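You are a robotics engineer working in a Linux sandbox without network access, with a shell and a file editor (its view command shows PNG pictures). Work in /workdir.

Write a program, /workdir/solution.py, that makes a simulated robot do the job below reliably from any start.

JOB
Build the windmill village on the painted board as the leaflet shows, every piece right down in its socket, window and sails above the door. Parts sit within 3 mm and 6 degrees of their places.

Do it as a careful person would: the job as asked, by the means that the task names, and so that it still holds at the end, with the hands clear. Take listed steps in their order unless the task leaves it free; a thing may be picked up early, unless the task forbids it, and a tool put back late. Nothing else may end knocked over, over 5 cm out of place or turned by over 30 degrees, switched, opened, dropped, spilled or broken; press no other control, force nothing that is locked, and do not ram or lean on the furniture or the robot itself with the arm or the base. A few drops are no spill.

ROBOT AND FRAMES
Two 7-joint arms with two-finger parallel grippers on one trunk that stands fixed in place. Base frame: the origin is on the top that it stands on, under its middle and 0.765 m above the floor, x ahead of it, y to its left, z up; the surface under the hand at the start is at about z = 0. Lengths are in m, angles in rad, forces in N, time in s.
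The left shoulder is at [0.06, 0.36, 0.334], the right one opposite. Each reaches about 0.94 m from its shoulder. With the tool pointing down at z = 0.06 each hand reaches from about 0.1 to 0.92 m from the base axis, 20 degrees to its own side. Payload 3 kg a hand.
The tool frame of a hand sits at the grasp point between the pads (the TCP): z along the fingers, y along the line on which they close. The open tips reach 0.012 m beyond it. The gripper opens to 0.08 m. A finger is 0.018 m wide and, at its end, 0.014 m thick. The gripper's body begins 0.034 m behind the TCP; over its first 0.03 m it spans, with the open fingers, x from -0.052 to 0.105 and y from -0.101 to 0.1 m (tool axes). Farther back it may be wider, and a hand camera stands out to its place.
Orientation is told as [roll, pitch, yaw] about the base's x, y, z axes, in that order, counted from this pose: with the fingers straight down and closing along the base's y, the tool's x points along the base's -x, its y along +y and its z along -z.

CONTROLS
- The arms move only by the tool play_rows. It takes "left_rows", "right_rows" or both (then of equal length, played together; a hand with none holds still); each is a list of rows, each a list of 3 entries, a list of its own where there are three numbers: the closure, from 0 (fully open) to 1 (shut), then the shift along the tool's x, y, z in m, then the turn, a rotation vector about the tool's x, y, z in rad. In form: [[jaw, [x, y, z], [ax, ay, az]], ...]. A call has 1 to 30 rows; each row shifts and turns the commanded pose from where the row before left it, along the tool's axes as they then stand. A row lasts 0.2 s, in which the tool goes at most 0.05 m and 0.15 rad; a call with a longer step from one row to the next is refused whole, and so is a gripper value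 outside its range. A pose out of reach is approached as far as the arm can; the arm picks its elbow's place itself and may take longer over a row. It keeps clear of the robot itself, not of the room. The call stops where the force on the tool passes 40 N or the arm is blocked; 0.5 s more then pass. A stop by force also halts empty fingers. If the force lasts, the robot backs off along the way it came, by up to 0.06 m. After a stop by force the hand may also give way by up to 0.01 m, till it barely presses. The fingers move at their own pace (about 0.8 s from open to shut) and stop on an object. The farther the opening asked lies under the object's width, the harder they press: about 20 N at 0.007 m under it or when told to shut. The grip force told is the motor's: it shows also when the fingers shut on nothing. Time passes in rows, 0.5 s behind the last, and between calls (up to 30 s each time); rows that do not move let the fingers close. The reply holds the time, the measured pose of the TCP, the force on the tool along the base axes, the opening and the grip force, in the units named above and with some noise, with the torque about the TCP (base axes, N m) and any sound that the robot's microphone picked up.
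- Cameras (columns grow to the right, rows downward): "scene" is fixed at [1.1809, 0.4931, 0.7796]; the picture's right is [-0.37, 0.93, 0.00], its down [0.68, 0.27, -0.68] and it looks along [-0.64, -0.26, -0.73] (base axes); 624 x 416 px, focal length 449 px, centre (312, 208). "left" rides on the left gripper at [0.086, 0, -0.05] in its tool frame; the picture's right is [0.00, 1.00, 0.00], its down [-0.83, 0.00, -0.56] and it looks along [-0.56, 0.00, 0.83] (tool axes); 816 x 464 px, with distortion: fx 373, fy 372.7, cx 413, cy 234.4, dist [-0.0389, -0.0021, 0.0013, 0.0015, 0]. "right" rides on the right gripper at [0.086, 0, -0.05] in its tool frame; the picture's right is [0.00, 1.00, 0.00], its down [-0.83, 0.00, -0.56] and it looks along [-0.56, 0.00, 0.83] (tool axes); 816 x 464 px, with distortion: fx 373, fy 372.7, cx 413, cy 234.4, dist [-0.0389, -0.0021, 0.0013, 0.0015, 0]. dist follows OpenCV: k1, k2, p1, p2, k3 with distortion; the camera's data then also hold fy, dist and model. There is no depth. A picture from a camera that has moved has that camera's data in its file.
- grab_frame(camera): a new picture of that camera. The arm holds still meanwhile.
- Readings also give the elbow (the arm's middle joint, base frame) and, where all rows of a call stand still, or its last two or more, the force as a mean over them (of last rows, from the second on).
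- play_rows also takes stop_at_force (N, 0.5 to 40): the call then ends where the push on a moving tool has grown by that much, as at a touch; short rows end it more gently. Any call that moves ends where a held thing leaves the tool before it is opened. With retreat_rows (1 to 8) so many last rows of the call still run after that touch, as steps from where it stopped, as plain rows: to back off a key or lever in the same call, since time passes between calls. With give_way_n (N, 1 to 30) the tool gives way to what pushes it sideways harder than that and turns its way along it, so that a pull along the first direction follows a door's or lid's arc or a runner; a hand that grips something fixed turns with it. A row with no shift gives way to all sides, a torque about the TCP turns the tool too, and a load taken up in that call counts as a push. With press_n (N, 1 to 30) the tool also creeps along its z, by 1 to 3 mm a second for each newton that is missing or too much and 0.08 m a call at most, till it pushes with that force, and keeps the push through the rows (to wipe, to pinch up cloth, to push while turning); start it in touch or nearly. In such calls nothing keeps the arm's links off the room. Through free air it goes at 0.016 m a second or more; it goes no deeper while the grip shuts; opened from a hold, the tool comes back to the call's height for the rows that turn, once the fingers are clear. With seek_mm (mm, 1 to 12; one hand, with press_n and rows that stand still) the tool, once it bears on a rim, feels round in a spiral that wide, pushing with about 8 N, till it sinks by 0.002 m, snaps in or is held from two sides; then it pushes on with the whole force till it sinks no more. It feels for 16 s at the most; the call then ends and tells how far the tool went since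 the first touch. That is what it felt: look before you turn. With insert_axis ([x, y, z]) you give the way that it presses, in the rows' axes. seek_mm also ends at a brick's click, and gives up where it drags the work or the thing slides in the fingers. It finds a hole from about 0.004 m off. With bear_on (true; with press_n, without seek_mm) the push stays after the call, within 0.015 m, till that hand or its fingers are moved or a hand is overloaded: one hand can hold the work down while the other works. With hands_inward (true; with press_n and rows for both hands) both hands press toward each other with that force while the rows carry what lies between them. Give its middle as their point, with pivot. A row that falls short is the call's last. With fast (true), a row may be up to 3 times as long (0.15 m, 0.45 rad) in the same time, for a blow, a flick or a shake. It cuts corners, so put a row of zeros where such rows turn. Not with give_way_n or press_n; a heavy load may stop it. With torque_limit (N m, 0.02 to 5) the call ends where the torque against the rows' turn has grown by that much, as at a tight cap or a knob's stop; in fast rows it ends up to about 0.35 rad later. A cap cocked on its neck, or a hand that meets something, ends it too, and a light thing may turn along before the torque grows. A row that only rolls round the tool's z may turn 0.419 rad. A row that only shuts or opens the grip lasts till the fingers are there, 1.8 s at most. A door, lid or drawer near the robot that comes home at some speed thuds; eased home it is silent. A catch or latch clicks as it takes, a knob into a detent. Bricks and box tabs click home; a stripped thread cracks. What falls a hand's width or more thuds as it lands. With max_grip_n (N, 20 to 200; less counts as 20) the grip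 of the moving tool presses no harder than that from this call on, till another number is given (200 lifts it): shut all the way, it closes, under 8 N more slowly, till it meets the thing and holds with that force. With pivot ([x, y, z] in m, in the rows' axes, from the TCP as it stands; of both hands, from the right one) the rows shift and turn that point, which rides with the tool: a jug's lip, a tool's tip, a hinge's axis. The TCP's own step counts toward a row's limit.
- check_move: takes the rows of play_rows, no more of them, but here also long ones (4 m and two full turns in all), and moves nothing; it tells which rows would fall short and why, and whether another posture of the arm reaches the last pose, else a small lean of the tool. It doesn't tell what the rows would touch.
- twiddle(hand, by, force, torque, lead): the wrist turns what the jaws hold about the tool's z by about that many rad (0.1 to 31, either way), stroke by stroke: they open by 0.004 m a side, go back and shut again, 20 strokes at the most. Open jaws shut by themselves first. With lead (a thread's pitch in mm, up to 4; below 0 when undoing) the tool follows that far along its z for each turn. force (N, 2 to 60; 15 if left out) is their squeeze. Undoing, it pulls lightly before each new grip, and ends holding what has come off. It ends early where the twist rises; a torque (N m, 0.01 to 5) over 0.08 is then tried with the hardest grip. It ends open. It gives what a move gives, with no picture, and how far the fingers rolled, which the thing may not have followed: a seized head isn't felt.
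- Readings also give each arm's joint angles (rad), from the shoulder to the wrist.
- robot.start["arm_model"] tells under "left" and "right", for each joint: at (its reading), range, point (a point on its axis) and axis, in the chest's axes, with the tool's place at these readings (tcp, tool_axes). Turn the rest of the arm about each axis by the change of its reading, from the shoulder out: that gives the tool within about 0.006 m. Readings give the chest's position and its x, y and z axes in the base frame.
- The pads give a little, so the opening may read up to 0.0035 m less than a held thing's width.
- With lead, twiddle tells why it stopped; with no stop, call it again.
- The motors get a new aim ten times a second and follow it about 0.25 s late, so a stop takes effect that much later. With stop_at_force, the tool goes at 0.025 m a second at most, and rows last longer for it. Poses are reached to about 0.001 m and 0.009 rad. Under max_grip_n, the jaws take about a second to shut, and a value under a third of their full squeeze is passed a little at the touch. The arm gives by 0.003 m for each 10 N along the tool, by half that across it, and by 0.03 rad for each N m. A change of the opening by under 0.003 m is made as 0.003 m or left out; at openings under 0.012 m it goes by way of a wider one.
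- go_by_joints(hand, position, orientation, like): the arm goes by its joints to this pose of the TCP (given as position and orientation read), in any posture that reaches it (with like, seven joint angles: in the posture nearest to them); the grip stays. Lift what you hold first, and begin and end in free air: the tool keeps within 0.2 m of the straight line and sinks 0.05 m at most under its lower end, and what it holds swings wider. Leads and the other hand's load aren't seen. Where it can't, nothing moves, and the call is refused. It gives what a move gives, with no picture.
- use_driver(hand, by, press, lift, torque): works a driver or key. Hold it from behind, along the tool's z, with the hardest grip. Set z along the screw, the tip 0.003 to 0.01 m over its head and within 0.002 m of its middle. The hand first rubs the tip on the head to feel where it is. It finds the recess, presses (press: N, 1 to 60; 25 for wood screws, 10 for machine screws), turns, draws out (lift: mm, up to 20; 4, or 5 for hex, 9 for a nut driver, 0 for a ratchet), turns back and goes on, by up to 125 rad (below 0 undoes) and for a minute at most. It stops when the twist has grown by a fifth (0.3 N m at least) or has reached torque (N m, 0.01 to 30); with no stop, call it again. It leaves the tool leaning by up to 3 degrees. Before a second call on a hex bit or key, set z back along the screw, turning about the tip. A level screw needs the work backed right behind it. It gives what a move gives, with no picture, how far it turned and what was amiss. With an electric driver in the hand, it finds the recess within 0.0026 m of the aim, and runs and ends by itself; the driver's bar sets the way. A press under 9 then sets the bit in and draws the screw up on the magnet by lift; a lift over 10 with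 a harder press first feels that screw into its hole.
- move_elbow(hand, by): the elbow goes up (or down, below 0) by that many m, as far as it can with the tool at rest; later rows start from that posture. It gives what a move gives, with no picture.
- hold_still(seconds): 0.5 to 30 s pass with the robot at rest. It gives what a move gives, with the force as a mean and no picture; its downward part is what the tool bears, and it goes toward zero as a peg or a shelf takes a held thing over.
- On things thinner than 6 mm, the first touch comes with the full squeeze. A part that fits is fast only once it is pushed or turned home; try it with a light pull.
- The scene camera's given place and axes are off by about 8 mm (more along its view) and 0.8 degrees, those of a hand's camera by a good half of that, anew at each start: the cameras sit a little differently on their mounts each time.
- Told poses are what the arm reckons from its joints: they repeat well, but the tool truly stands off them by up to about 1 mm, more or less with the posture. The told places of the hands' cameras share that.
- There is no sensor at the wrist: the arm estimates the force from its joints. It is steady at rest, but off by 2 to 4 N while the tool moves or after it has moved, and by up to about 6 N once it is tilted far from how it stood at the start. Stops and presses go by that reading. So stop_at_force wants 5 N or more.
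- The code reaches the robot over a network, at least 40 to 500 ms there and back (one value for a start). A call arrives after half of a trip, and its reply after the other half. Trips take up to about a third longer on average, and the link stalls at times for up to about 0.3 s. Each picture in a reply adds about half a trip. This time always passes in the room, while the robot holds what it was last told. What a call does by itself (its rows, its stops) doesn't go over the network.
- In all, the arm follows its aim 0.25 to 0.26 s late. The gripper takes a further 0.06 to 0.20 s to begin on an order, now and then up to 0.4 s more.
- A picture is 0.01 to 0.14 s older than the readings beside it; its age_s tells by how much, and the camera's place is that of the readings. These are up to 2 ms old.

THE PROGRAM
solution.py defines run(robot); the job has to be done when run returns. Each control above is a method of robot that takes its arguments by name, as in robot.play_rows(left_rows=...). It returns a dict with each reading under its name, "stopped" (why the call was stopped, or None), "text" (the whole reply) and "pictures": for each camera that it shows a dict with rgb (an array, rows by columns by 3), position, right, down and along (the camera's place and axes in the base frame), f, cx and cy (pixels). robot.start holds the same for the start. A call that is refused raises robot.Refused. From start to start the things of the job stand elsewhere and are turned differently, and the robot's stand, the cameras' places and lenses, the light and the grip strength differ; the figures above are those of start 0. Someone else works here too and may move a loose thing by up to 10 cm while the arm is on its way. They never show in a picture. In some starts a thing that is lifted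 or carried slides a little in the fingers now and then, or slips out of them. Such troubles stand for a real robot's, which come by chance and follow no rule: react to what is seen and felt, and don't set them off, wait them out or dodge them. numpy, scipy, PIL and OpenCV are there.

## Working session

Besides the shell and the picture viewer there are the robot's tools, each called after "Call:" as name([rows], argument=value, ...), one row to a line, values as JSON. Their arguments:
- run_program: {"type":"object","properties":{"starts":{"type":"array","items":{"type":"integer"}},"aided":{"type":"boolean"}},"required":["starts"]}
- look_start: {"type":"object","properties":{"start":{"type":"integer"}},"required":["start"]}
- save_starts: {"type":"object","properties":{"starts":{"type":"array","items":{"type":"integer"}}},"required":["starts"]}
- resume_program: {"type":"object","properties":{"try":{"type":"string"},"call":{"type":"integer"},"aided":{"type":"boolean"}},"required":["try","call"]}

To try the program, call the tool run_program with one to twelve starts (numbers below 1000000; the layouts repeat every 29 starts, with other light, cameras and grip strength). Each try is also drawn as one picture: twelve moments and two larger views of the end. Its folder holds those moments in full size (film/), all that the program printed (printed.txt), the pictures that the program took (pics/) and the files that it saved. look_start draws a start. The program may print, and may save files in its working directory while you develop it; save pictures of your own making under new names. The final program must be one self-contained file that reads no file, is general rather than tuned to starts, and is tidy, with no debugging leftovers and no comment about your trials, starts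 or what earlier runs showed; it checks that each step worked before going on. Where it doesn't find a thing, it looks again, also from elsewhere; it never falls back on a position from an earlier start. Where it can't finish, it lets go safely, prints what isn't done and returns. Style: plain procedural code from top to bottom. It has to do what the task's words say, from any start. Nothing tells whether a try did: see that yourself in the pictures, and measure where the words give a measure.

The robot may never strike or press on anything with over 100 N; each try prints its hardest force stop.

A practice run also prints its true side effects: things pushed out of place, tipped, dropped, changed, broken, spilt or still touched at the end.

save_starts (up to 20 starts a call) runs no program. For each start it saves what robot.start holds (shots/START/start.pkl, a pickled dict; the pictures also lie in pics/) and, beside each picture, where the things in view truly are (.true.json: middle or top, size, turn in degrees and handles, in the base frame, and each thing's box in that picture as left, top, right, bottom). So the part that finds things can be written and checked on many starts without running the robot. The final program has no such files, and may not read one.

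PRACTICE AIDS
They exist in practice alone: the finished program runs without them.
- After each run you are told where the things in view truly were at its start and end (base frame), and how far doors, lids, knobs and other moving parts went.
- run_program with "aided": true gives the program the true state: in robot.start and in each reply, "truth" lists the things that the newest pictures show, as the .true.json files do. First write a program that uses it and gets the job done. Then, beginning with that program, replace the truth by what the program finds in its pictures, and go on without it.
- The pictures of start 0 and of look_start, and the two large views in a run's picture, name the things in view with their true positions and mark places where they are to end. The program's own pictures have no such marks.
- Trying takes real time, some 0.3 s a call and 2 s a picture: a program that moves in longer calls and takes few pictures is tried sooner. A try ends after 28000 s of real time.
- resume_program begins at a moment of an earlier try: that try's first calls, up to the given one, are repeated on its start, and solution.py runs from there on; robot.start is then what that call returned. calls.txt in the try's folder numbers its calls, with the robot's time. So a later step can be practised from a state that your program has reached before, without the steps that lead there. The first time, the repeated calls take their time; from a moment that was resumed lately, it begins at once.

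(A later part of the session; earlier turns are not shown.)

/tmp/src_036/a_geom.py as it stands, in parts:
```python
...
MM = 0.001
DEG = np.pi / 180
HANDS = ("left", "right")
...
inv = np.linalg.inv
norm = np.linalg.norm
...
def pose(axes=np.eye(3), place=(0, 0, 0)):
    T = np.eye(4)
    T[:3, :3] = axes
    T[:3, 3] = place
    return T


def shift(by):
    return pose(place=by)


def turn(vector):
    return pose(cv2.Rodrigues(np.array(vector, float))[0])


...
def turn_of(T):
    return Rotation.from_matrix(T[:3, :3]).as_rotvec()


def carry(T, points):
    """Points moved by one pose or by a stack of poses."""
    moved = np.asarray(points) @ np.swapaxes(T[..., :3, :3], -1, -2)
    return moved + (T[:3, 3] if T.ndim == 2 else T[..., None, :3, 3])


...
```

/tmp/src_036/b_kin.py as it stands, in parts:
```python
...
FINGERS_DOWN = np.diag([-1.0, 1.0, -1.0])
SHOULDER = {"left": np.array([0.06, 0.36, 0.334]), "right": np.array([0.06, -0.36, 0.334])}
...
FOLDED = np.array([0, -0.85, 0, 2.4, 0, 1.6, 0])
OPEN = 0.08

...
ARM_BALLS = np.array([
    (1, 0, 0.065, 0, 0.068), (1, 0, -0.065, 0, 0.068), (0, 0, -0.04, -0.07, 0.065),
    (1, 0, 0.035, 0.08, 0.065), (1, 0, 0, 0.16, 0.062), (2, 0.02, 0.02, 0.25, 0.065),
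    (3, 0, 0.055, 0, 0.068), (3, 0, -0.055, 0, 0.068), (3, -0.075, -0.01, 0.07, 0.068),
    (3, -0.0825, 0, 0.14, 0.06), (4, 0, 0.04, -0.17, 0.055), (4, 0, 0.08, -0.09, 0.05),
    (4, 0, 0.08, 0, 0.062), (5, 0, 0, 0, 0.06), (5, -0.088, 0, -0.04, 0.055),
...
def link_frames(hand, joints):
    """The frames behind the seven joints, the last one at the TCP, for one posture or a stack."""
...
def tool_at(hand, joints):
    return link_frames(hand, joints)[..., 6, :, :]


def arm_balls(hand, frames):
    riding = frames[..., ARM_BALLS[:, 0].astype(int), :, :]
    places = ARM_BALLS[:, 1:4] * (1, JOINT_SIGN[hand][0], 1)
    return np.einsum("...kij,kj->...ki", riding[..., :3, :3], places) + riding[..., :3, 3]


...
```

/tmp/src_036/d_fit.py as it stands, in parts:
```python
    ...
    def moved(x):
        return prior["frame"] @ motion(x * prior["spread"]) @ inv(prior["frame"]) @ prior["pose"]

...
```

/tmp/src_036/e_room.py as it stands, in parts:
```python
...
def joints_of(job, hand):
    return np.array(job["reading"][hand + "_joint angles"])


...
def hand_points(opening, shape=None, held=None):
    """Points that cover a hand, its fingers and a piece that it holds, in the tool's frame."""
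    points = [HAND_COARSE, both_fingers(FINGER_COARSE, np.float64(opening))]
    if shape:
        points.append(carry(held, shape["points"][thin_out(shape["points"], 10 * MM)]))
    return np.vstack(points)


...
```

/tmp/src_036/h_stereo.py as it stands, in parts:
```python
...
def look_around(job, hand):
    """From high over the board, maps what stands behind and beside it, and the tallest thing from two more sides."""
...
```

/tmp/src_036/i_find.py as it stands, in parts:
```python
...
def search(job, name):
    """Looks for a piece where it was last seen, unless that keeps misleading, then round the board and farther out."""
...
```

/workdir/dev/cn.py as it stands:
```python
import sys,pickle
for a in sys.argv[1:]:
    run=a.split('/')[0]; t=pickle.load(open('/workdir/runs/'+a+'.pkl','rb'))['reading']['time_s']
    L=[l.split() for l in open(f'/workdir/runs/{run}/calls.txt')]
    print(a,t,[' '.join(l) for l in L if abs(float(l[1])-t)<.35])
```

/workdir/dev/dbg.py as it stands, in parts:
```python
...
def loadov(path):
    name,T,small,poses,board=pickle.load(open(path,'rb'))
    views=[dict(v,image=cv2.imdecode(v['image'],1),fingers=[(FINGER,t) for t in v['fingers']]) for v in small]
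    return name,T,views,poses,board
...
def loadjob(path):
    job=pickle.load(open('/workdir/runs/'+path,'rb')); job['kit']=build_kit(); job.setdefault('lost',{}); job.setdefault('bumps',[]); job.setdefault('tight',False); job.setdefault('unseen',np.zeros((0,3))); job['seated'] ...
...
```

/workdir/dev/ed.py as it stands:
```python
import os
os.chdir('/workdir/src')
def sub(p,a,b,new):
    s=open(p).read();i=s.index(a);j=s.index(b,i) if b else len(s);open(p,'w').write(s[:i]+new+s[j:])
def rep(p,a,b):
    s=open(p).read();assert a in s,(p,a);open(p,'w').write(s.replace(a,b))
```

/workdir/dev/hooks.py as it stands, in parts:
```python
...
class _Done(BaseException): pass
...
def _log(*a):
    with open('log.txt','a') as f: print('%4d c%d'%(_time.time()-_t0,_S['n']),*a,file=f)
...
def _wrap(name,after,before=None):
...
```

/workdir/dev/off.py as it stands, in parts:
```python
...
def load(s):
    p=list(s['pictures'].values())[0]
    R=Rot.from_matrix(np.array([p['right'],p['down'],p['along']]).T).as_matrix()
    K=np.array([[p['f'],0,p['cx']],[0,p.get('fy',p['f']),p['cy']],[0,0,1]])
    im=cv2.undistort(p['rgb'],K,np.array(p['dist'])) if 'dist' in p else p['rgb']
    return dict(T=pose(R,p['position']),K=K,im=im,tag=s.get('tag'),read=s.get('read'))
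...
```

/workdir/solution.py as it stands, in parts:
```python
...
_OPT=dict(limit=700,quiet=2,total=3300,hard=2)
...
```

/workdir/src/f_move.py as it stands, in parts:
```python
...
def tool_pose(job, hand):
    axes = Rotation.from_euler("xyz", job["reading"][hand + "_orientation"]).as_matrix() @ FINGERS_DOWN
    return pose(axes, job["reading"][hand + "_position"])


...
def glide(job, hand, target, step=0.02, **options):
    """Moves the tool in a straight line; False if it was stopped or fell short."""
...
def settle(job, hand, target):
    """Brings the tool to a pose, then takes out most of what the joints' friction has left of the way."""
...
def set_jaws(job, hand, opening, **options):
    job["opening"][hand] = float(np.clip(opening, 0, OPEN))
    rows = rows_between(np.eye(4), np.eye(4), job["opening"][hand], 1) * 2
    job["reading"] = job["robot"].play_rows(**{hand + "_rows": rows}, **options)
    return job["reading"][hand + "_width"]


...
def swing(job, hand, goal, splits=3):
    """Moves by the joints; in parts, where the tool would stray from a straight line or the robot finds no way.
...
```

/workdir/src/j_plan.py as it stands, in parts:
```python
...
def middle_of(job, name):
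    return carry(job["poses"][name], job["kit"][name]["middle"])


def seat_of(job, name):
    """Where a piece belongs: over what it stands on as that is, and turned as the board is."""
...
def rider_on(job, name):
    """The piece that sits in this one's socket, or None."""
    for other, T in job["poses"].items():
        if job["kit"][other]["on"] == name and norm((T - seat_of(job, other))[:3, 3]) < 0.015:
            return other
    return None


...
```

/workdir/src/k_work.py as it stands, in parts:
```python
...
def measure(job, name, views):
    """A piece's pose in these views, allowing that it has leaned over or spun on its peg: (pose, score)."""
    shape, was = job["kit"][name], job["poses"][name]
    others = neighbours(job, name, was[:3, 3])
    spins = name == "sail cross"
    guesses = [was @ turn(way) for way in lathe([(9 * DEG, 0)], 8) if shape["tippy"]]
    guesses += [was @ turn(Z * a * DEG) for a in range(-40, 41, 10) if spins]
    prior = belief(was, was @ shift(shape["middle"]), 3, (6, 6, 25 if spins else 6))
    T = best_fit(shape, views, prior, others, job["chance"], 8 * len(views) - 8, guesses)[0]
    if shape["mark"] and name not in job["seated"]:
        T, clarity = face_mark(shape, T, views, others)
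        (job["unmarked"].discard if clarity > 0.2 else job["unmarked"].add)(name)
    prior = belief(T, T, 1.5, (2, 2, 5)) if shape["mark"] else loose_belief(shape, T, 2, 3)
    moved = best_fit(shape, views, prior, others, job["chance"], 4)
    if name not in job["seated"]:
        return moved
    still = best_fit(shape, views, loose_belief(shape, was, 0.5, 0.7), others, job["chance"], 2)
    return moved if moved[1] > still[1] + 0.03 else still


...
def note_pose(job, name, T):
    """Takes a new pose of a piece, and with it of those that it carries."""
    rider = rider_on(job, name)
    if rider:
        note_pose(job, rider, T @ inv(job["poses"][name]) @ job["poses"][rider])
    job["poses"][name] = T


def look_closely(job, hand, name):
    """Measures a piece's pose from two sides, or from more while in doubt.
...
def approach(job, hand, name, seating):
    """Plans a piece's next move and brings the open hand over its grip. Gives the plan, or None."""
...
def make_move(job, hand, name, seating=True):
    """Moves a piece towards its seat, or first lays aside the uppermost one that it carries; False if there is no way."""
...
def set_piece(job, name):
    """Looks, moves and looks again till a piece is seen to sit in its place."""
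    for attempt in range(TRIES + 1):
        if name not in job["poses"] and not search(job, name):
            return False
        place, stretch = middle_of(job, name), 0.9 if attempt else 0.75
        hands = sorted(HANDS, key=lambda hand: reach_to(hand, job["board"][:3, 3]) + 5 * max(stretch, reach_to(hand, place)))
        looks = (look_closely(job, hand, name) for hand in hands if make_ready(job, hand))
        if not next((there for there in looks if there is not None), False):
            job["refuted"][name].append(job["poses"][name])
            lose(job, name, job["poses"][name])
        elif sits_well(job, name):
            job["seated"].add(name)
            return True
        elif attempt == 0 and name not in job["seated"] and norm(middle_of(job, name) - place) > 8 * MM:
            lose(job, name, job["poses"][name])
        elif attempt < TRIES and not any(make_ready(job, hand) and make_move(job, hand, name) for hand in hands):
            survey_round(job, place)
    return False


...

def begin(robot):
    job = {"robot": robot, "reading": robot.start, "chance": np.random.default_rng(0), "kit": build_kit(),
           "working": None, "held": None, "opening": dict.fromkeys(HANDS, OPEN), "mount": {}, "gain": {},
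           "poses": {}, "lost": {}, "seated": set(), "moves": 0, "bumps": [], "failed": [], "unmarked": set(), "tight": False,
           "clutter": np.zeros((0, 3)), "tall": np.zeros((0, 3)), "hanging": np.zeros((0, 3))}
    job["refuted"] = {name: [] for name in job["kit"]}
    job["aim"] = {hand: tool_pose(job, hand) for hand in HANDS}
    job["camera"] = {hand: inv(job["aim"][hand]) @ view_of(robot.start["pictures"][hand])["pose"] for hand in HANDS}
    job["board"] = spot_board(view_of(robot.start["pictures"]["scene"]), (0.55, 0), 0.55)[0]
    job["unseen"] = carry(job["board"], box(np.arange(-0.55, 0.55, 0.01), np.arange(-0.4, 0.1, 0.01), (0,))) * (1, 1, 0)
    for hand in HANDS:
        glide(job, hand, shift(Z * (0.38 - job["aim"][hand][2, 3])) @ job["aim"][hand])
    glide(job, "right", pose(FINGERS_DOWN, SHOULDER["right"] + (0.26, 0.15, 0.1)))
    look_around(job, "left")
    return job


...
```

```bash
cd /workdir/dev && rm -rf ../shots/[1-4][0-9][0-9]/pics; cat > t37.py <<'EOF'
from dbg import *
job=loadjob('036_start123/job81.pkl')
pts=np.load('/workdir/runs/036_start123/tall.npy'); fl=pts[(pts[:,2]>.28)&(pts[:,1]<-.35)]; print(fl.min(0),fl.max(0))
hp=hand_points(.08)
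def boxgap(P):
    # rounded: ellipse in plan, flat top
    e=(norm((P[...,:2]-(.381,-.526))/(.17,.13),axis=-1)-1)*.13
    return np.hypot(np.maximum(e,0),np.maximum(P[...,2]-.505,0))
def gaps(J):
    F=link_frames('right',J);B=arm_balls('right',F);P=carry(F[:,6],hp);R=ARM_BALLS[:,4]
    return np.minimum((boxgap(B)-R).min(1),boxgap(P).min(1)),np.maximum((B[...,2]+R).max(1),P[...,2].max(1))
res=[]
for q2 in np.arange(-1.1,.3,.1):
  for q4 in np.arange(1.5,2.8,.05):
    for q6 in (-.3,0,.3,.6,.9):
        J=np.array([[q1,q2,0,q4,0,q6,0] for q1 in np.linspace(-.95,.4,10)])
        g,top=gaps(J); res.append((min(g.min(),(.81-top.max())*2),q2,q4,q6,g.min(),top.max(),*tool_at('right',J[-1])[:3,3]))
print(np.array(sorted(res)[-8:]).round(3))
for q0 in ([-0.913, -0.009, -0.014, 2.107, 0.0, 1.044, -0.927],[-0.941, 0.051, 0.007, 2.175, 0.0, 0.916, -0.932]):
    q0=np.array(q0)
    for H in (sorted(res)[-1][1:4],(-.3,2.05,0.1),(0,1.75,0.1)):
      for q7 in (0,q0[6]):
        g,top=gaps(np.linspace(q0,[q0[0],H[0],0,H[1],0,H[2],q7],20)); print(np.round(H,2),q7,g[0].round(3),g.min().round(3),top.max().round(3))
EOF
python3 t37.py
```

```text
[ 0.23 -0.63  0.28] [ 0.55 -0.41  0.51]
[[ 0.05  0.    1.85 -0.3   0.05  0.77  0.69 -0.1   0.72]
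 [ 0.05  0.    1.85  0.    0.05  0.77  0.7  -0.09  0.65]
 [ 0.05  0.    1.85  0.3   0.05  0.77  0.7  -0.09  0.58]
 [ 0.05  0.1   1.7   0.    0.05  0.78  0.73 -0.08  0.67]
 [ 0.05  0.2   1.6  -0.3   0.05  0.77  0.74 -0.07  0.72]
 [ 0.05  0.2   1.6   0.    0.05  0.77  0.76 -0.07  0.66]
 [ 0.05  0.2   1.6   0.3   0.05  0.77  0.76 -0.06  0.59]
 [ 0.05  0.2   1.6   0.6   0.05  0.76  0.74 -0.07  0.53]]
[0.2 1.6 0.6] 0 -0.032 -0.032 0.764
[0.2 1.6 0.6] -0.927 -0.032 -0.032 0.764
[-0.3   2.05  0.1 ] 0 -0.032 -0.032 0.824
[-0.3   2.05  0.1 ] -0.927 -0.032 -0.032 0.832
[0.   1.75 0.1 ] 0 -0.032 -0.032 0.813
[0.   1.75 0.1 ] -0.927 -0.032 -0.032 0.822
[0.2 1.6 0.6] 0 -0.041 -0.041 0.764
[0.2 1.6 0.6] -0.932 -0.041 -0.041 0.764
[-0.3   2.05  0.1 ] 0 -0.041 -0.045 0.824
[-0.3   2.05  0.1 ] -0.932 -0.041 -0.045 0.832
[0.   1.75 0.1 ] 0 -0.041 -0.041 0.813
[0.   1.75 0.1 ] -0.932 -0.041 -0.041 0.822
```

```bash
cd /workdir/dev && cat > e1.py <<'EOF'
from ed import *
rep('b_kin.py','OPEN = 0.08','RAISED = np.array([0, 0.1, 0, 1.75, 0, 0.3, 0])\nOPEN = 0.08')
sub('k_work.py','''    for hand in HANDS:
        glide(job, hand, shift(Z * (0.38''','''    look_around(job, "left")''','''    lift_hands(job)
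''')
rep('k_work.py','def begin(robot):','''def lift_hands(job):
    """Lifts the hands and draws the right one in; from its outer side it comes high over what may stand between."""
    glide(job, "left", shift(Z * (0.38 - job["aim"]["left"][2, 3])) @ job["aim"]["left"])
    (x, y, _), turned = job["aim"]["right"][:3, 3], joints_of(job, "right")[0]
    if y < SHOULDER["right"][1] - 0.15:
        for joints in (np.r_[turned, RAISED[1:]], np.r_[0.15, RAISED[1:]], np.r_[0.5, FOLDED[1:]]):
            swing(job, "right", joints)
    else:
        glide(job, "right", pose(FINGERS_DOWN, (x, max(y, -0.25), 0.38)))
        glide(job, "right", pose(FINGERS_DOWN, SHOULDER["right"] + (0.26, 0.15, 0.1)))


def begin(robot):''')
EOF
python3 e1.py; sed -i '/^res=\[\]/,$d' t37.py; cat >> t37.py <<'EOF'
def gaps(J):
    F=link_frames('right',J);B=arm_balls('right',F)[:,4:];P=carry(F[:,6],hp);R=ARM_BALLS[4:,4]
    return np.minimum((boxgap(B)-R).min(1),boxgap(P).min(1)),np.maximum((B[...,2]+R).max(1),P[...,2].max(1)),P[...,1].max(1)
q0=np.array([-0.941, 0.051, 0.007, 2.175, 0.0, 0.916, -0.932])
W=[q0,np.r_[q0[0], RAISED[1:]], np.r_[0.15, RAISED[1:]], np.r_[0.5, FOLDED[1:]]]
for a,b in zip(W,W[1:]): print(*[(x*100).round() for x in gaps(np.linspace(a,b,7))])
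EOF
python3 t37.py
```

```text
[ 0.23 -0.63  0.28] [ 0.55 -0.41  0.51]
[-4. -3. -2.  0.  2.  4.  7.] [73. 74. 74. 75. 75. 76. 76.] [-69. -71. -73. -74. -76. -77. -78.]
[7. 5. 5. 5. 5. 7. 8.] [76. 76. 76. 76. 76. 76. 76.] [-78. -69. -60. -50. -39. -28. -16.]
[ 8. 11. 12. 13. 13. 10.  8.] [76. 79. 81. 82. 82. 81. 79.] [-16. -13. -11. -10. -10. -11. -12.]
```

```bash
cd /workdir && cat > dev/L <<'EOF'
#!/bin/bash
awk -v a=$2 -v b=$3 '{c=$2; sub(/c/,"",c); if (c+0>=a && c+0<=b) {$1=""; print}}' /workdir/runs/$1/log.txt | cut -c1-${4:-130}
EOF
chmod +x dev/L; dev/L 037_start93 900 1460 | grep -v "touch\|held"; echo; dev/L 037_start191 1120 1300 | grep -v "touch\|held"
```

```text
 c900 release at 0.3 -0.2 2.9 -0.2 0.2 0.3
 c912 look l donkey True 0.81 2 mid [560.8 253. 39.5] tilt 0 err 0.5 -0.4 0.4
 c912 == tower foot
 c919 look l tower foot True 0.82 2 mid [599.6 167.7 40.2] tilt 0 err 0.8 -0.3 0.4
 c919 == tower top
 c929 look l tower top True 0.80 2 mid [599.7 163.4 87.7] tilt 0 err 0.4 1.1 5.9
 c937 look l mill roof True 0.81 2 mid [599.8 165.4 131.1] tilt 0 err 0.5 -0.5 0.6
 c943 look l sail cross True 0.81 2 mid [599.5 195.8 132.8] tilt 83 err 0.3 0.3 2.6
 c943 plan l rest [510.1 472.1] t0 w 16 at [ 6. 0. 47.] tilts 38 45
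 c977 look l tower top True 0.75 2 mid [599.8 163.4 88. ] tilt 1 err 0.4 0.8 1.5
 c977 == mill roof
 c983 look l mill roof True 0.77 2 mid [599.5 167.4 130.7] tilt 2 err 0.1 -0.2 0.9
 c983 == tall cypress
 c989 look l tall cypress True 0.83 2 mid [533.6 134. 72.6] tilt 0 err 0.1 -0.2 0.4
 c989 == short cypress
 c997 look l short cypress True 0.84 2 mid [658.8 138.3 53.4] tilt 0 err 0.0 0.4 1.0
 c997 == olive tree
 c1005 look l olive tree True 0.76 2 mid [459.6 151.2 43.8] tilt 1 err 0.1 -0.0 0.7
 c1005 == sail cross
 c1011 look l sail cross True 0.83 2 mid [510.9 472.6 21.4] tilt 1
 c1011 plan l sail cross w 16 at [ 6. -0. 47.] tilts 46 36
 c1055 roof 0.9 score 0.74
 c1058 roof 0.4 score 0.69
 c1061 roof 0.2 score 0.69
 c1064 roof 0.2 score 0.74
 c1067 release at 0.1 0.6 0.1 0.3 -0.2 90.3
 c1076 look l sail cross True 0.80 2 mid [599.4 198.2 132.8] tilt 83 err 0.6 0.5 3.4
 c1076 == stone well
 c1086 look l stone well True 0.73 3 mid [636.9 252.2 26.1] tilt 0 err 0.4 -0.4 0.3
 c1086 == well roof
 c1093 look l well roof True 0.53 2 mid [636.5 251. 46.4] tilt 1 err 0.8 0.8 9.4
 c1093 plan l well roof w 58 at [ 0. -3.8 64.2] tilts 54 45
 c1184 release at 0.6 -0.7 3.3 0.5 0.4 180.0
 c1195 look l well roof True 0.81 2 mid [637.1 257.3 46.7] tilt 10 err 0.9 0.8 9.5
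 c1195 plan l well roof w 58 at [ 0. -3.8 64.2] tilts 55 45
 c1250 release at -0.0 -0.2 2.9 -0.0 -0.2 179.9
 c1260 look l well roof True 0.79 2 mid [636.9 257.4 46.9] tilt 9 err 0.8 0.8 9.5
 c1260 plan l well roof w 58 at [ 0. -3.8 64.2] tilts 54 45
 c1314 release at 0.1 -0.6 4.1 0.1 0.3 179.9
 c1324 look l well roof True 0.80 2 mid [636.2 257.3 46.6] tilt 10 err 0.6 0.8 9.5
 c1324 plan l well roof w 58 at [ 0. -3.8 64.2] tilts 55 45
 c1434 release at 0.7 0.3 3.9 0.7 0.3 179.8
 c1444 look l well roof True 0.81 2 mid [636.2 257.2 46.7] tilt 9 err 0.6 0.7 9.4
 c1444 plan l well roof w 58 at [ 0. -3.8 64.2] tilts 54 45
 c1455 TIME LIMIT
 c1455 GAVE UP well roof
 c1455 == stone bridge

 c1127 look l donkey True 0.81 2 mid [560.7 230.8 40. ] tilt 1 err 0.7 0.0 0.5
 c1127 == tower foot
 c1135 look l tower foot True 0.77 2 mid [598.6 145.8 40.3] tilt 0 err 0.2 -0.2 0.4
 c1135 == tower top
 c1145 look l tower top True 0.72 2 mid [598.8 140.4 87.6] tilt 0 err 3.1 1.0 5.0
 c1153 look l mill roof True 0.76 2 mid [599.1 142.3 130.8] tilt 3 err 1.1 -0.8 2.4
 c1160 look l sail cross True 0.81 2 mid [597.1 172.3 132.4] tilt 83 err 0.3 0.0 2.5
 c1160 plan l rest [551.6 410.3] t0 w 16 at [ 6. 0. 47.] tilts 38 45
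 c1190 look l tower top True 0.76 2 mid [598.7 140.5 88. ] tilt 4 err 2.2 0.8 4.5
 c1190 == mill roof
 c1196 look l mill roof True 0.84 2 mid [598.4 144.5 130.5] tilt 1 err 1.2 -0.5 1.9
 c1196 == tall cypress
 c1204 look l tall cypress True 0.81 2 mid [532.5 111.8 72.7] tilt 0 err 0.1 -0.2 0.4
 c1204 == short cypress
 c1211 look l short cypress True 0.82 2 mid [657.3 114.7 53.2] tilt 0 err 0.0 0.3 0.6
 c1211 == olive tree
 c1218 look l olive tree True 0.75 2 mid [458.9 129.1 44. ] tilt 0 err 0.1 -0.1 0.6
 c1218 == sail cross
 c1228 look l sail cross False 0.52 3 mid [553.2 409.6 19.7] tilt 9
 c1273 recognise 3 scans; missing []
 c1279 look l sail cross True 0.75 2 mid [544.1 405.9 20.1] tilt 26
 c1279 plan l sail cross w 16 at [ 4.3 0. 48.4] tilts 6 51
```

```bash
cd /workdir/dev && cat > e1.py <<'EOF'
from ed import *
rep('k_work.py','''        for joints in (np.r_[turned, RAISED[1:]], np.r_[0.15, RAISED[1:]], np.r_[0.5, FOLDED[1:]]):
            swing(job, "right", joints)
    else:
        glide(job, "right", pose(FINGERS_DOWN, (x, max(y, -0.25), 0.38)))
        glide(''','''        swing(job, "right", np.r_[turned, RAISED[1:]])
        swing(job, "right", np.r_[0.15, RAISED[1:]])
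    else:
        glide(job, "right", pose(FINGERS_DOWN, (x, max(y, -0.25), 0.38)))
    glide(''')
EOF
python3 e1.py; cat > wr.py <<'EOF'
import glob,re,sys
for f in sorted(glob.glob('/workdir/runs/*/log.txt')):
    if f.split('/')[-2][:3]<sys.argv[1]: continue
    cur=None;rel=None;out=[];lastplan=None
    for l in open(f):
        if '== ' in l: cur=l.split('== ')[1].strip()
        if cur!='well roof': continue
        if ' plan ' in l: plan=re.sub(r'\s+',' ',l.split(' w ')[1]).strip()
        if 'release at' in l: rel=l.split('release at ')[1].strip()
        if ' look ' in l and rel and 'True' in l:
            m=[float(x) for x in re.search(r'mid \[(.*?)\]',l).group(1).split()];t=int(re.search(r'tilt (\d+)',l).group(1))
            p=re.sub(r'tilts \d+ ','t',plan)
            out.append(('<%s> '%p if p!=lastplan else '')+'%s=>%s'%(' '.join(rel.split()[1:4]+[str(round(float(rel.split()[5])))]),'ok' if t<4 else 'TIP y%d'%m[1]));rel=None;lastplan=p
    if out: print(f.split('/')[-2],' | '.join(out))
EOF
python3 wr.py 019; sed -n '/^def well_roof/,/^def /p' ../src/c_models.py
```

```text
020_start46 <58 at [ 0. 0. 62.] t22> 0.2 1.1 0.1 -180=>ok
020_start51 <58 at [ 0. 2.8 63.1] t68> -0.3 3.4 -0.0 180=>TIP y225 | <58 at [ 0. 0. 62.] t45> 0.0 1.2 -0.2 180=>ok
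020_start59 <58 at [-0. 1.8 64.4] t38> -0.2 1.3 0.1 180=>ok
021_start32 <58 at [ 0. 5.2 65. ] t60> 0.4 -1.3 0.1 -180=>TIP y226 | <58 at [-0. 2.1 64.1] t45> 0.1 1.3 -0.2 180=>ok
021_start33 <58 at [-0. 2.4 63.8] t53> -0.1 1.4 0.0 180=>TIP y235 | <58 at [ 0. 0. 62.] t15> -0.1 1.6 0.3 180=>ok
021_start34 <58 at [ 0. 0. 62.] t23> -0.0 1.1 -0.1 -180=>ok
021_start49 <58 at [-0. 2.3 67.5] t22> 0.2 1.6 -0.0 -180=>TIP y-230 | <58 at [ 0. 0. 62.] t45> 0.3 1.4 -0.1 -180=>TIP y-230 | <58 at [-0. 2.3 67.5] t22> 0.2 1.6 0.1 180=>TIP y-230 | <58 at [ 0. 0. 62.] t37> -0.1 1.6 -0.1 180=>TIP y-230 | <58 at [ 0. 0. 62.] t45> 0.1 1.9 0.3 180=>ok
024_start34 <58 at [ 0. 0. 62.] t0> 0.5 0.3 -0.1 0=>ok | 0.4 -0.5 -0.0 0=>ok | 0.2 -0.6 -0.1 -1=>ok | 0.4 -0.1 -0.1 0=>ok | -0.2 1.5 -0.1 0=>ok | 0.0 -0.5 -0.1 0=>TIP y226 | <58 at [ 0. 0. 62.] t8> 0.3 1.2 0.1 0=>TIP y226 | -0.1 -0.7 0.0 0=>TIP y236 | -0.3 1.1 0.1 -180=>ok
024_start35 <58 at [ 0. 0. 62.] t0> 0.2 0.7 -0.1 180=>ok | -0.2 -0.3 0.1 180=>TIP y255 | <58 at [ 0. 0. 62.] t8> 0.2 -0.1 -0.2 0=>TIP y255 | <58 at [ 0. 0. 62.] t7> -0.8 0.0 0.0 180=>TIP y245 | -0.1 0.2 0.1 -180=>ok | <58 at [ 0. 0. 62.] t0> 0.3 -0.1 0.0 180=>TIP y255 | <58 at [ 0. 0. 62.] t8> -0.1 -0.1 0.0 0=>ok | <58 at [ 0. 0. 62.] t0> -0.1 1.8 -0.1 0=>TIP y245 | <58 at [ 0. 0. 62.] t8> -0.0 0.1 0.1 0=>ok
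024_start37 <58 at [ 0. 0. 62.] t0> 0.1 0.8 0.3 180=>ok | -0.1 0.5 -0.3 -180=>ok | -0.0 1.1 -0.1 -180=>ok | -0.1 0.1 0.1 180=>TIP y255 | <58 at [ 0. 0. 62.] t8> 0.4 -0.2 -0.0 0=>TIP y245 | -0.3 -0.5 0.2 0=>TIP y245 | -0.0 0.1 -0.1 0=>ok | <58 at [ 0. 0. 62.] t0> -0.2 0.9 0.1 0=>TIP y255 | <58 at [ 0. 0. 62.] t8> -0.1 -0.6 0.0 -180=>TIP y255
024_start51 <58 at [ 0. 2.8 63.1] t67> 0.5 1.2 -0.1 180=>ok | <58 at [ 0. 0. 62.] t0> -0.4 0.4 -0.1 180=>ok | 0.1 -0.5 -0.0 180=>TIP y225 | <58 at [ 0. 0. 62.] t8> 0.1 -0.5 -0.3 -180=>TIP y225 | -0.2 -0.6 0.1 180=>ok | <58 at [ 0. 0. 62.] t0> 0.1 -0.4 -0.4 -180=>TIP y224 | <58 at [ 0. 0. 62.] t8> 0.3 -0.6 -0.1 -180=>TIP y225 | 0.1 -0.3 -0.2 -180=>ok
025_start104 <58 at [ 0. 0. 62.] t30> 0.2 1.8 -0.1 0=>ok
025_start107 <58 at [-0. 2.3 67.5] t23> 0.2 1.7 -0.1 -180=>TIP y-231 | <58 at [ 0. 0. 62.] t30> -0.0 1.7 0.0 -180=>TIP y-231 | <58 at [ 0. 0. 62.] t45> -0.1 1.6 0.2 180=>ok | <58 at [ 0. 0. 62.] t15> -0.2 0.9 -0.2 -180=>ok
025_start109 <58 at [ 0. 2.8 63.1] t67> -0.7 3.0 0.0 180=>TIP y226 | <58 at [-0. 3. 67.2] t30> 0.0 1.3 -0.2 -180=>ok | <58 at [ 0. 0. 62.] t52> -0.3 1.4 -0.0 -180=>ok
025_start88 <58 at [ 0. -1.8 64.4] t37> 0.2 1.5 0.1 0=>ok
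035_start133 <58 at [ 0. 0. 62.] t23> 0.1 1.4 -0.0 180=>TIP y234 | -0.1 1.6 -0.0 -180=>TIP y234 | -0.2 1.3 -0.0 180=>TIP y234 | -0.3 1.5 -0.0 -180=>TIP y234 | 0.2 2.0 -0.0 180=>ok
035_start92 <58 at [ 0. -1.1 64.8] t22> 0.2 1.9 -0.1 0=>ok
035_start94 <58 at [-0. 2.1 64.1] t45> -0.5 1.7 0.0 180=>ok
035_start95 <58 at [ 0. 0. 62.] t23> -0.2 1.1 0.2 0=>TIP y256 | <58 at [ 0. 0. 62.] t22> 0.0 2.0 -0.0 0=>TIP y247 | <58 at [ 0. 0. 62.] t45> 0.3 1.7 0.1 0=>ok | <58 at [ 0. 0. 62.] t22> 0.1 1.6 -0.2 0=>TIP y246 | <58 at [ 0. -1.5 64.6] t30> -0.1 1.5 -0.0 0=>TIP y246 | 0.1 1.6 -0.2 0=>ok
036_start123 <58 at [-0. 2.1 64.1] t45> -0.3 1.6 -0.1 -180=>TIP y-233 | <58 at [ 0. 0. 62.] t22> 0.3 1.2 -0.2 180=>ok
036_start162 <58 at [ 0. 0. 62.] t22> 0.3 1.4 -0.4 -180=>ok
036_start90 <58 at [-0. 4.2 66.2] t45> 0.2 1.2 0.1 180=>ok
036_start99 <58 at [-0. 2.4 63.8] t52> 0.2 1.7 0.1 180=>ok
037_start105 <58 at [ 0. 2.4 63.8] t52> 0.2 3.0 -1.3 180=>TIP y226 | <58 at [ 0. 0. 62.] t45> 0.0 1.3 -0.1 -180=>ok
037_start106 <58 at [ 0. 7.9 65.3] t67> -0.4 3.2 -0.0 -180=>ok
037_start138 <58 at [ 0. 2.8 63.1] t68> -0.4 3.6 -0.1 -180=>ok
037_start191 <58 at [ 0. 0. 62.] t23> 0.1 1.3 0.2 -180=>TIP y223 | <58 at [ 0. 0. 62.] t38> -0.4 1.8 -0.1 -180=>ok | <58 at [ 0. 0. 62.] t22> -0.1 1.5 0.0 180=>TIP y234 | <58 at [ 0. 0. 62.] t23> 0.2 1.0 -0.2 -180=>ok
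037_start93 <58 at [-0. 8.8 65.9] t8> -0.1 1.4 0.2 180=>ok | <58 at [ 0. -3.8 64.2] t45> -0.7 3.3 0.5 180=>TIP y257 | -0.2 2.9 -0.0 180=>TIP y257 | -0.6 4.1 0.1 180=>TIP y257 | 0.3 3.9 0.7 180=>TIP y257
037_start97 <58 at [-0. 2.1 64.1] t45> -0.1 1.2 -0.1 180=>ok | <58 at [ 0. 0. 62.] t45> 0.1 1.0 -0.1 -180=>ok
def well_roof():
    solids = [solid([(x, y, z) for x in (-29, 29) for y, z in ((-15, 55), (15, 55), (15, 60.6), (0, 68.4), (-15, 60.6))], "wood"),
              solid(lathe([(2.8, -22), (2.8, 22)], 10)[:, ::-1] + (0, 0, 45), "bark")]
    for side in (-1, 1):
        leg = np.vstack([box((-3, 3), (-3, 3), (1, 55)), box((-2.2, 2.2), (-2.2, 2.2), (0,))])
        tiles = [(x, side * y, z) for x in (-29, 29) for y, z in ((0, 68.4), (0, 71.5), (16, 63.2), (15, 60.6))]
        solids += [solid(leg + (25 * side, 0, 0), "wood"), solid(tiles, "tile")]
    return solids


def stone_bridge():
```

```bash
cd /workdir && cat build.sh; python3 dev/cn.py 037_start93/job1086; dev/L 037_start93 1093 1250 100 | head -40; cat >> dev/hooks.py <<'EOF'
if _OPT.get('exp'): exec(open('/workdir/dev/'+_OPT['exp']).read())
EOF
cat > dev/t38.py <<'EOF'
from dbg import *
import dbg
for run,jn,c in (('037_start93',919,929),('037_start93',919,977),('037_start191',1135,1145),('037_start191',1135,1190)):
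    job=loadjob(sorted(glob.glob(f'/workdir/runs/{run}/job*.pkl'),key=os.path.getmtime)[10].split('runs/')[1])
    name,T,views,poses,board=loadov(glob.glob(f'/workdir/runs/{run}/ov/{c:04d}_look*.pkl')[0])
    job['poses']=loadov(glob.glob(f'/workdir/runs/{run}/ov/{jn:04d}_look*.pkl')[0])[3];job['board']=board
    if c in (977,1190): job['poses'].pop('sail cross')
    job['seated']=set(job['kit']);F=[];bf=best_fit
    def b(*a): r=bf(*a);F.append(r);return r
    dbg.best_fit=b
    measure(job,name,views);was=job['poses'][name]
    print(c,[(round(s,2),(inv(was)@t)[:3,3]*1000,turn_of(inv(was)@t)/DEG) for t,s in F])
EOF
cd dev; python3 t38.py
```

```text
#!/bin/bash
# ./build.sh            -> final;   ./build.sh "dict(until='x',job='path',limit=900)" -> with dev hooks
cd /workdir; cat src/*.py > solution.py
if [ -n "$1" ]; then echo "_OPT=$1" >> solution.py; cat dev/hooks.py >> solution.py; fi
python3 -c "import solution" && rm -rf __pycache__
 c1093 look l well roof True 0.53 2 mid [636.5 251. 46.4] tilt 1 err 0.8 0.8 9.4
 c1093 plan l well roof w 58 at [ 0. -3.8 64.2] tilts 54 45
 c1135 touch [-0.6 -0.1 10.6]
 c1150 touch [-0.5 -0.3 10.8]
 c1158 touch [ 0.4 -0.8 2.1]
 c1184 release at 0.6 -0.7 3.3 0.5 0.4 180.0
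 c1195 look l well roof True 0.81 2 mid [637.1 257.3 46.7] tilt 10 err 0.9 0.8 9.5
 c1195 plan l well roof w 58 at [ 0. -3.8 64.2] tilts 55 45
 c1224 touch [-0.5 -1.1 1.9]
 c1250 release at -0.0 -0.2 2.9 -0.0 -0.2 179.9
929 [(np.float64(0.84), array([-0.35,  0.17,  0.91]), array([-1.06,  0.32,  4.21])), (np.float64(0.84), array([-0.41,  0.23,  0.95]), array([-1.03,  0.47,  6.85])), (np.float64(0.8), array([-0.13,  0.2 ,  0.43]), array([-0.01, -0.02,  0.28]))]
977 [(np.float64(0.8), array([ 1.23, -0.04,  0.07]), array([-0.03, -3.05, -0.45])), (np.float64(0.8), array([ 1.28, -0.04,  0.08]), array([-0.04, -3.09, -0.51])), (np.float64(0.79), array([-0.18,  0.09,  0.25]), array([ 0.19,  0.12, -0.2 ]))]
1145 [(np.float64(0.8), array([2.35, 1.66, 0.85]), array([ 1.08, -3.28,  2.46])), (np.float64(0.8), array([2.5 , 1.7 , 0.92]), array([ 1.06, -3.47,  2.77])), (np.float64(0.73), array([0.18, 0.36, 0.12]), array([-0.02, -0.23,  0.09]))]
1190 [(np.float64(0.8), array([ 0.46, -0.14,  0.29]), array([ 0.12, -0.15,  0.03])), (np.float64(0.82), array([ 0.77, -0.07, -0.15]), array([ 0.05, -1.76,  0.39])), (np.float64(0.81), array([ 0.2 , -0.15, -0.03]), array([-0.11, -0.03,  0.12]))]Traceback (most recent call last):
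  File "/workdir/dev/cn.py", line 3, in <module>
    run=a.split('/')[0]; t=pickle.load(open('/workdir/runs/'+a+'.pkl','rb'))['reading']['time_s']
                                       ~~~~^^^^^^^^^^^^^^^^^^^^^^^^^^^^^^^^
FileNotFoundError: [Errno 2] No such file or directory: '/workdir/runs/037_start93/job1086.pkl'
```

```bash
cd /workdir/dev && cat > e1.py <<'EOF'
from ed import *
rep('k_work.py','''    return moved if moved[1] > still[1] + 0.03 else still''','''    built_over = rider_on(job, name) not in (None, "sail cross")
    return moved if moved[1] > still[1] + (0.1 if built_over else 0.03) else still''')
rep('k_work.py','''        elif attempt == 0 and name not in job["seated"] and norm(middle_of(job, name) - place) > 8 * MM:''','''        elif attempt == 0 and name in job["seated"]:
            note_pose(job, name, was)
        elif attempt == 0 and norm(middle_of(job, name) - place) > 8 * MM:''')
rep('k_work.py','''        place, stretch = middle_of(job, name), 0.9 if attempt else 0.75''','''        was, place, stretch = job["poses"][name], middle_of(job, name), 0.9 if attempt else 0.75''')
rep('k_work.py','''    """Looks, moves and looks again till a piece is seen to sit in its place."""''','''    """Looks, moves and looks again till a piece is seen to sit in its place.

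    A first look that differs from what was known is checked before anything is moved."""''')
EOF
python3 e1.py; cd ..; ls runs/037_start93/*.pkl | tr '\n' ' '; grep -v check_move runs/037_start93/calls.txt | sed -n 1086p; cat > dev/x1.py <<'EOF'
def _tr(job,tag):
    r=job['robot'].grab_frame(camera='left')
    t=[x for x in (r['truth'] if isinstance(r['truth'],list) else r['truth']['things']) if x['name']=='well roof']
    h=job['held']; T=tool_pose(job,'left')@h['pose'] if h else job['poses']['well roof']
    _log('   TRUTH',tag,t and (t[0]['centre'],t[0]['tilt'],t[0]['foot_top_z']),'est',carry(T,job['kit']['well roof']['middle'])*1000,'lean %.1f'%(T[1,2]/DEG))
def _setup(job):
    job['reading']=job['robot'].hold_still(seconds=.5); job['aim']={h:tool_pose(job,h) for h in HANDS}
    job['opening']['left']=job['reading']['left_width']
    for n in ('stone bridge','donkey'): job['poses'][n]=seat_of(job,n)
    job['seated']=set(job['kit'])-{'well roof'}
_wrap('let_go',lambda r,b,job,way:_tr(job,'after'),lambda job,way:_tr(job,'before release'))
_wrap('pick',lambda r,b,job,*a:r and _tr(job,'picked'))
def build(job):
    _setup(job);name='well roof'
    for k in range(2):
        _S['t']=_time.time()
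        look_closely(job,'left',name);_tr(job,'look')
        make_move(job,'left',name)
    raise _Done()
EOF
```

```text
runs/037_start93/job1005.pkl runs/037_start93/job280.pkl runs/037_start93/job332.pkl runs/037_start93/job370.pkl runs/037_start93/job441.pkl runs/037_start93/job500.pkl runs/037_start93/job614.pkl runs/037_start93/job680.pkl runs/037_start93/job724.pkl runs/037_start93/job779.pkl runs/037_start93/job79.pkl runs/037_start93/job854.pkl runs/037_start93/scan240.pkl 1107 1499.1 s grab_frame
```

```bash
cd /workdir && sed -i "s/for n in ('stone bridge','donkey')/for n in ('sail cross',)/" dev/x1.py && ./build.sh "dict(limit=2000,quiet=.5,total=3300,job='/workdir/runs/037_start93/job1005.pkl',exp='x1.py')"
```

```text
(no output)
```

Call:
resume_program(try="037_start93", call=1107, aided=true)

```text
start 93: the program ran to its end; ended at 1718 s after 200 calls; force stops 0; side effects: none; picture: runs/040_start93/film.png
truly, at the start (base frame, m): painted village board middle [0.554, 0.202, 0.01], turned -179.0 degrees; mill tower foot middle [0.765, 0.411, 0.038], turned -146.0 degrees; mill tower top middle [0.873, 0.408, 0.033], turned 129.0 degrees; well roof middle [0.616, 0.373, 0.036], turned -167.0 degrees; mill roof middle [0.843, 0.298, 0.034], turned -179.0 degrees; sail cross middle [0.283, 0.324, 0.03], turned -177.0 degrees; tall cypress middle [0.333, 0.212, 0.071], turned 176.0 degrees; stone well middle [0.652, 0.433, 0.016], turned -32.0 degrees; stone bridge middle [0.181, 0.392, 0.024], turned 79.0 degrees; little olive tree middle [0.301, 0.117, 0.034], turned 122.0 degrees; clay donkey middle [0.361, 0.441, 0.037], turned 123.0 degrees; short cypress middle [0.86, 0.223, 0.051], turned 179.0 degrees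; village piece tray middle [0.272, 0.327, 0.014], turned 176.0 degrees; windmill leaflet middle [0.54, -0.073, 0.133], turned 180.0 degrees; flower bunch middle [0.926, -0.019, 0.254], turned 90.0 degrees
truly, at the end (base frame, m): painted village board middle [0.554, 0.203, 0.01], turned -179.0 degrees; mill tower foot middle [0.599, 0.168, 0.04], turned -179.0 degrees; mill tower top middle [0.599, 0.164, 0.087], turned -179.0 degrees; well roof middle [0.635, 0.257, 0.045], turned -179.0 degrees; mill roof middle [0.6, 0.166, 0.13], turned -179.0 degrees; sail cross middle [0.599, 0.199, 0.133], turned 131.0 degrees; tall cypress middle [0.533, 0.134, 0.073], turned 91.0 degrees; stone well middle [0.636, 0.252, 0.026], turned 5.0 degrees; stone bridge middle [0.495, 0.247, 0.026], turned -180.0 degrees; little olive tree middle [0.459, 0.151, 0.044], turned 112.0 degrees; clay donkey middle [0.56, 0.253, 0.039], turned -179.0 degrees; short cypress middle [0.658, 0.138, 0.053], turned 14.0 degrees; village piece tray middle [0.831, 0.314, 0.012], turned 179.0 degrees; windmill leaflet middle [0.54, -0.073, 0.133], turned 180.0 degrees; village piece tray middle [0.272, 0.327, 0.014], turned 176.0 degrees; flower jug middle [0.946, -0.001, 0.101], turned 40.0 degrees
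```

```bash
cd /workdir; d=$(ls runs | tail -1); echo $d; dev/L $d 0 9999 150
```

```text
040_start93
 c1012 look l well roof True 0.82 2 mid [637.1 257.1 46.5] tilt 10 err 1.2 0.5 9.9
 c1013 TRUTH look ([0.637, 0.257, 0.045], 10, [0.008, 0.083]) est [637.1 257.1 46.5] lean 9.7
 c1013 plan l well roof w 58 at [ 0. -3.8 64.2] tilts 55 45
 c1029 held True 0.83 0.84 d 0.1 -0.3 0.2 0.2 -0.9 0.3 w 58.0
 c1031 TRUTH picked ([0.636, 0.256, 0.08], 9, [0.043, 0.118]) est [636.8 256.5 82.7] lean 8.6
 c1046 touch [-0.5 -0.2 1.7]
 c1071 TRUTH before release ([0.635, 0.252, 0.047], 1, [0.011, 0.083]) est [636.1 252.1 49.9] lean -0.2
 c1071 release at -0.1 -0.2 3.4 0.1 -0.5 -180.0
 c1074 TRUTH after ([0.636, 0.247, 0.045], 9, [0.008, 0.083]) est [636.1 252.1 49.9] lean -0.2
 c1083 look l well roof True 0.83 2 mid [636.8 247.5 46.8] tilt 9 err 1.3 0.8 9.4
 c1084 TRUTH look ([0.636, 0.247, 0.045], 9, [0.008, 0.083]) est [636.8 247.5 46.8] lean -9.3
 c1084 plan l well roof w 58 at [ 0. 2.4 63.8] tilts 43 53
 c1100 held True 0.73 0.78 d -3.5 1.1 3.0 -1.3 -2.1 -1.6 w 58.0
 c1102 TRUTH picked ([0.637, 0.246, 0.08], 9, [0.043, 0.118]) est [634.8 247.2 78.5] lean -11.5
 c1111 held True 0.76 0.78 d -0.0 -0.1 0.1 0.5 -0.1 0.7 w 58.0
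 c1118 touch [-0.2 -0.4 6.1]
 c1143 touch [-0.4 -0.3 6.1]
 c1156 touch [1.3 0. 6.2]
 c1178 touch [-0. 1.6 6.6]
 c1186 touch [-1.9 -0.3 7.3]
 c1194 touch [ 0.5 -1.9 -1.9]
 c1200 TRUTH before release ([0.637, 0.253, 0.048], 3, [0.011, 0.085]) est [636.2 253.5 46.2] lean -0.4
 c1200 release at 0.3 -1.8 -0.3 0.3 -0.6 -179.8
 c1203 TRUTH after ([0.635, 0.257, 0.045], 9, [0.008, 0.083]) est [636.2 253.5 46.2] lean -0.4
 c1203 end
```

```bash
cd /workdir; cat > dev/x2.py <<'EOF'
def _truth(job):
    r=job['robot'].grab_frame(camera='left')
    return [x for x in (r['truth'] if isinstance(r['truth'],list) else r['truth']['things']) if x['name']=='well roof'][0]
def _setup(job):
    job['reading']=job['robot'].hold_still(seconds=.5); job['aim']={h:tool_pose(job,h) for h in HANDS}
    job['opening']['left']=job['reading']['left_width']
    for n in ('sail cross',): job['poses'][n]=seat_of(job,n)
    job['seated']=set(job['kit'])-{'well roof'}
def build(job):
    _setup(job);name='well roof';hand='left';sh=job['kit'][name]
    look_closely(job,hand,name)
    plan=approach(job,hand,name,True);hold=sh['grasps'][plan['grasp']]
    seat=seat_of(job,name);up=seat@plan['spin'];T=job['poses'][name]
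    glide(job, hand, shift(Z * (Z @ (job["aim"][hand] - T @ hold)[:3, 3])) @ T @ hold)
    glide(job, hand, T @ hold, 0.005, stop_at_force=9)
    for rep in range(9):
      out=[]
      for stage,dz in _OPT['modes']:
        settle(job,hand,T@hold); w=set_jaws(job,hand,0)
        held=inv(tool_pose(job,hand))@T
        settle(job,hand,shift(Z*dz*MM)@up@inv(held))
        t0=_truth(job)
        if stage is not None: w1=set_jaws(job,hand,w+stage*MM)
        else: w1=0
        set_jaws(job,hand,w+.012)
        t=_truth(job);side=np.sign(t['centre'][1]-seat[1,3])*(t['tilt']>5)
        T=seat@shift(Z*4*MM)@turn(X*side*9.5*DEG)@shift(-Z*4*MM)@plan['spin']
        out.append('%s w%.1f/%.1f t%d z%d y%d'%({0:'ok ',1:'FWD',-1:'BCK'}[side],w*1000,w1*1000,t0['tilt'],t0['foot_top_z'][0]*1000,t0['centre'][1]*1000))
      _log(' | '.join(out))
    raise _Done()
EOF
./build.sh "dict(limit=2000,quiet=.5,total=3300,job='/workdir/runs/037_start93/job1005.pkl',exp='x2.py',modes=[(None,.3),(.7,.3),(None,1.5),(.7,1.5)])"
```

```text
(no output)
```

Call:
resume_program(try="037_start93", call=1107, aided=true)

```text
start 93: the program ran to its end; ended at 1841 s after 351 calls; force stops 0; side effects: none; picture: runs/041_start93/film.png
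truly, at the start (base frame, m): painted village board middle [0.554, 0.202, 0.01], turned -179.0 degrees; mill tower foot middle [0.765, 0.411, 0.038], turned -146.0 degrees; mill tower top middle [0.873, 0.408, 0.033], turned 129.0 degrees; well roof middle [0.616, 0.373, 0.036], turned -167.0 degrees; mill roof middle [0.843, 0.298, 0.034], turned -179.0 degrees; sail cross middle [0.283, 0.324, 0.03], turned -177.0 degrees; tall cypress middle [0.333, 0.212, 0.071], turned 176.0 degrees; stone well middle [0.652, 0.433, 0.016], turned -32.0 degrees; stone bridge middle [0.181, 0.392, 0.024], turned 79.0 degrees; little olive tree middle [0.301, 0.117, 0.034], turned 122.0 degrees; clay donkey middle [0.361, 0.441, 0.037], turned 123.0 degrees; short cypress middle [0.86, 0.223, 0.051], turned 179.0 degrees; village piece tray middle [0.272, 0.327, 0.014], turned 176.0 degrees; windmill leaflet middle [0.54, -0.073, 0.133], turned 180.0 degrees; flower bunch middle [0.926, -0.019, 0.254], turned 90.0 degrees
truly, at the end (base frame, m): painted village board middle [0.554, 0.203, 0.01], turned -179.0 degrees; mill tower foot middle [0.599, 0.168, 0.04], turned -179.0 degrees; mill tower top middle [0.599, 0.162, 0.087], turned 179.0 degrees; well roof middle [0.636, 0.253, 0.046], turned -179.0 degrees; mill roof middle [0.599, 0.165, 0.13], turned 174.0 degrees; sail cross middle [0.603, 0.196, 0.133], turned 142.0 degrees; tall cypress middle [0.533, 0.134, 0.073], turned 91.0 degrees; stone well middle [0.636, 0.252, 0.026], turned 5.0 degrees; stone bridge middle [0.495, 0.247, 0.026], turned -180.0 degrees; little olive tree middle [0.459, 0.151, 0.044], turned 112.0 degrees; clay donkey middle [0.56, 0.253, 0.039], turned -179.0 degrees; short cypress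 middle [0.658, 0.138, 0.053], turned 14.0 degrees; village piece tray middle [0.831, 0.314, 0.012], turned 179.0 degrees; windmill leaflet middle [0.54, -0.073, 0.133], turned 180.0 degrees; village piece tray middle [0.272, 0.327, 0.014], turned 176.0 degrees; flower jug middle [0.946, -0.001, 0.101], turned 40.0 degrees
```

```bash
cd /workdir; d=$(ls runs | tail -1); echo $d; dev/L $d 0 9999 170
```

```text
041_start93
 c1012 look l well roof True 0.82 2 mid [637.1 257.1 46.5] tilt 10 err 1.2 0.5 9.9
 c1012 plan l well roof w 58 at [ 0. -3.8 64.2] tilts 55 45
 c1053 BCK w58.0/0.0 t0 z10 y251 | ok w58.0/58.9 t0 z11 y253 | ok w58.0/0.0 t0 z11 y252 | BCK w58.0/58.9 t0 z12 y253
 c1094 ok w58.0/0.0 t0 z11 y252 | ok w58.0/58.9 t0 z10 y252 | ok w58.0/0.0 t0 z11 y252 | ok w58.0/58.9 t0 z12 y252
 c1129 ok w58.0/0.0 t0 z10 y252 | ok w58.0/58.9 t0 z10 y252 | FWD w58.0/0.0 t0 z12 y253 | ok w58.0/58.9 t0 z12 y252
 c1170 BCK w58.0/0.0 t0 z10 y252 | ok w58.0/58.9 t0 z11 y253 | ok w58.0/0.0 t0 z11 y253 | ok w58.0/58.9 t0 z12 y252
 c1209 FWD w58.0/0.0 t1 z10 y253 | ok w58.0/58.9 t0 z11 y252 | ok w58.0/0.0 t0 z11 y252 | ok w58.0/58.9 t0 z12 y252
 c1249 ok w58.0/0.0 t2 z10 y253 | ok w58.0/58.9 t2 z10 y253 | FWD w58.0/0.0 t3 z11 y254 | BCK w58.0/58.9 t0 z12 y252
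 c1280 BCK w58.0/0.0 t0 z10 y252 | BCK w58.0/58.9 t0 z11 y252 | ok w58.0/0.0 t0 z12 y252 | BCK w58.0/58.9 t0 z11 y252
 c1323 ok w58.0/0.0 t0 z11 y252 | ok w58.0/58.9 t0 z10 y252 | ok w58.0/0.0 t1 z11 y253 | ok w58.0/58.9 t0 z12 y253
 c1355 ok w58.0/0.0 t0 z10 y252 | ok w58.0/58.9 t0 z10 y252 | ok w58.0/0.0 t0 z11 y252 | ok w58.0/58.9 t0 z12 y253
 c1355 end
```

```bash
cd /workdir && rm -rf runs/04[01]*/pics; sed -i 's/range(9)/range(14)/; s/t0=_truth(job)$/t0=None/; s/out.append(.*/out.append("%s %.1f"%({0:"ok ",1:"FWD",-1:"BCK"}[side],w1*1000))/' dev/x2.py; ./build.sh "dict(limit=2000,quiet=.5,total=3300,job='/workdir/runs/037_start93/job1005.pkl',exp='x2.py',modes=[(0,.4),(.7,.4),(0,-.4),(-.4,.4),(0,1.3)])"
```

```text
(no output)
```

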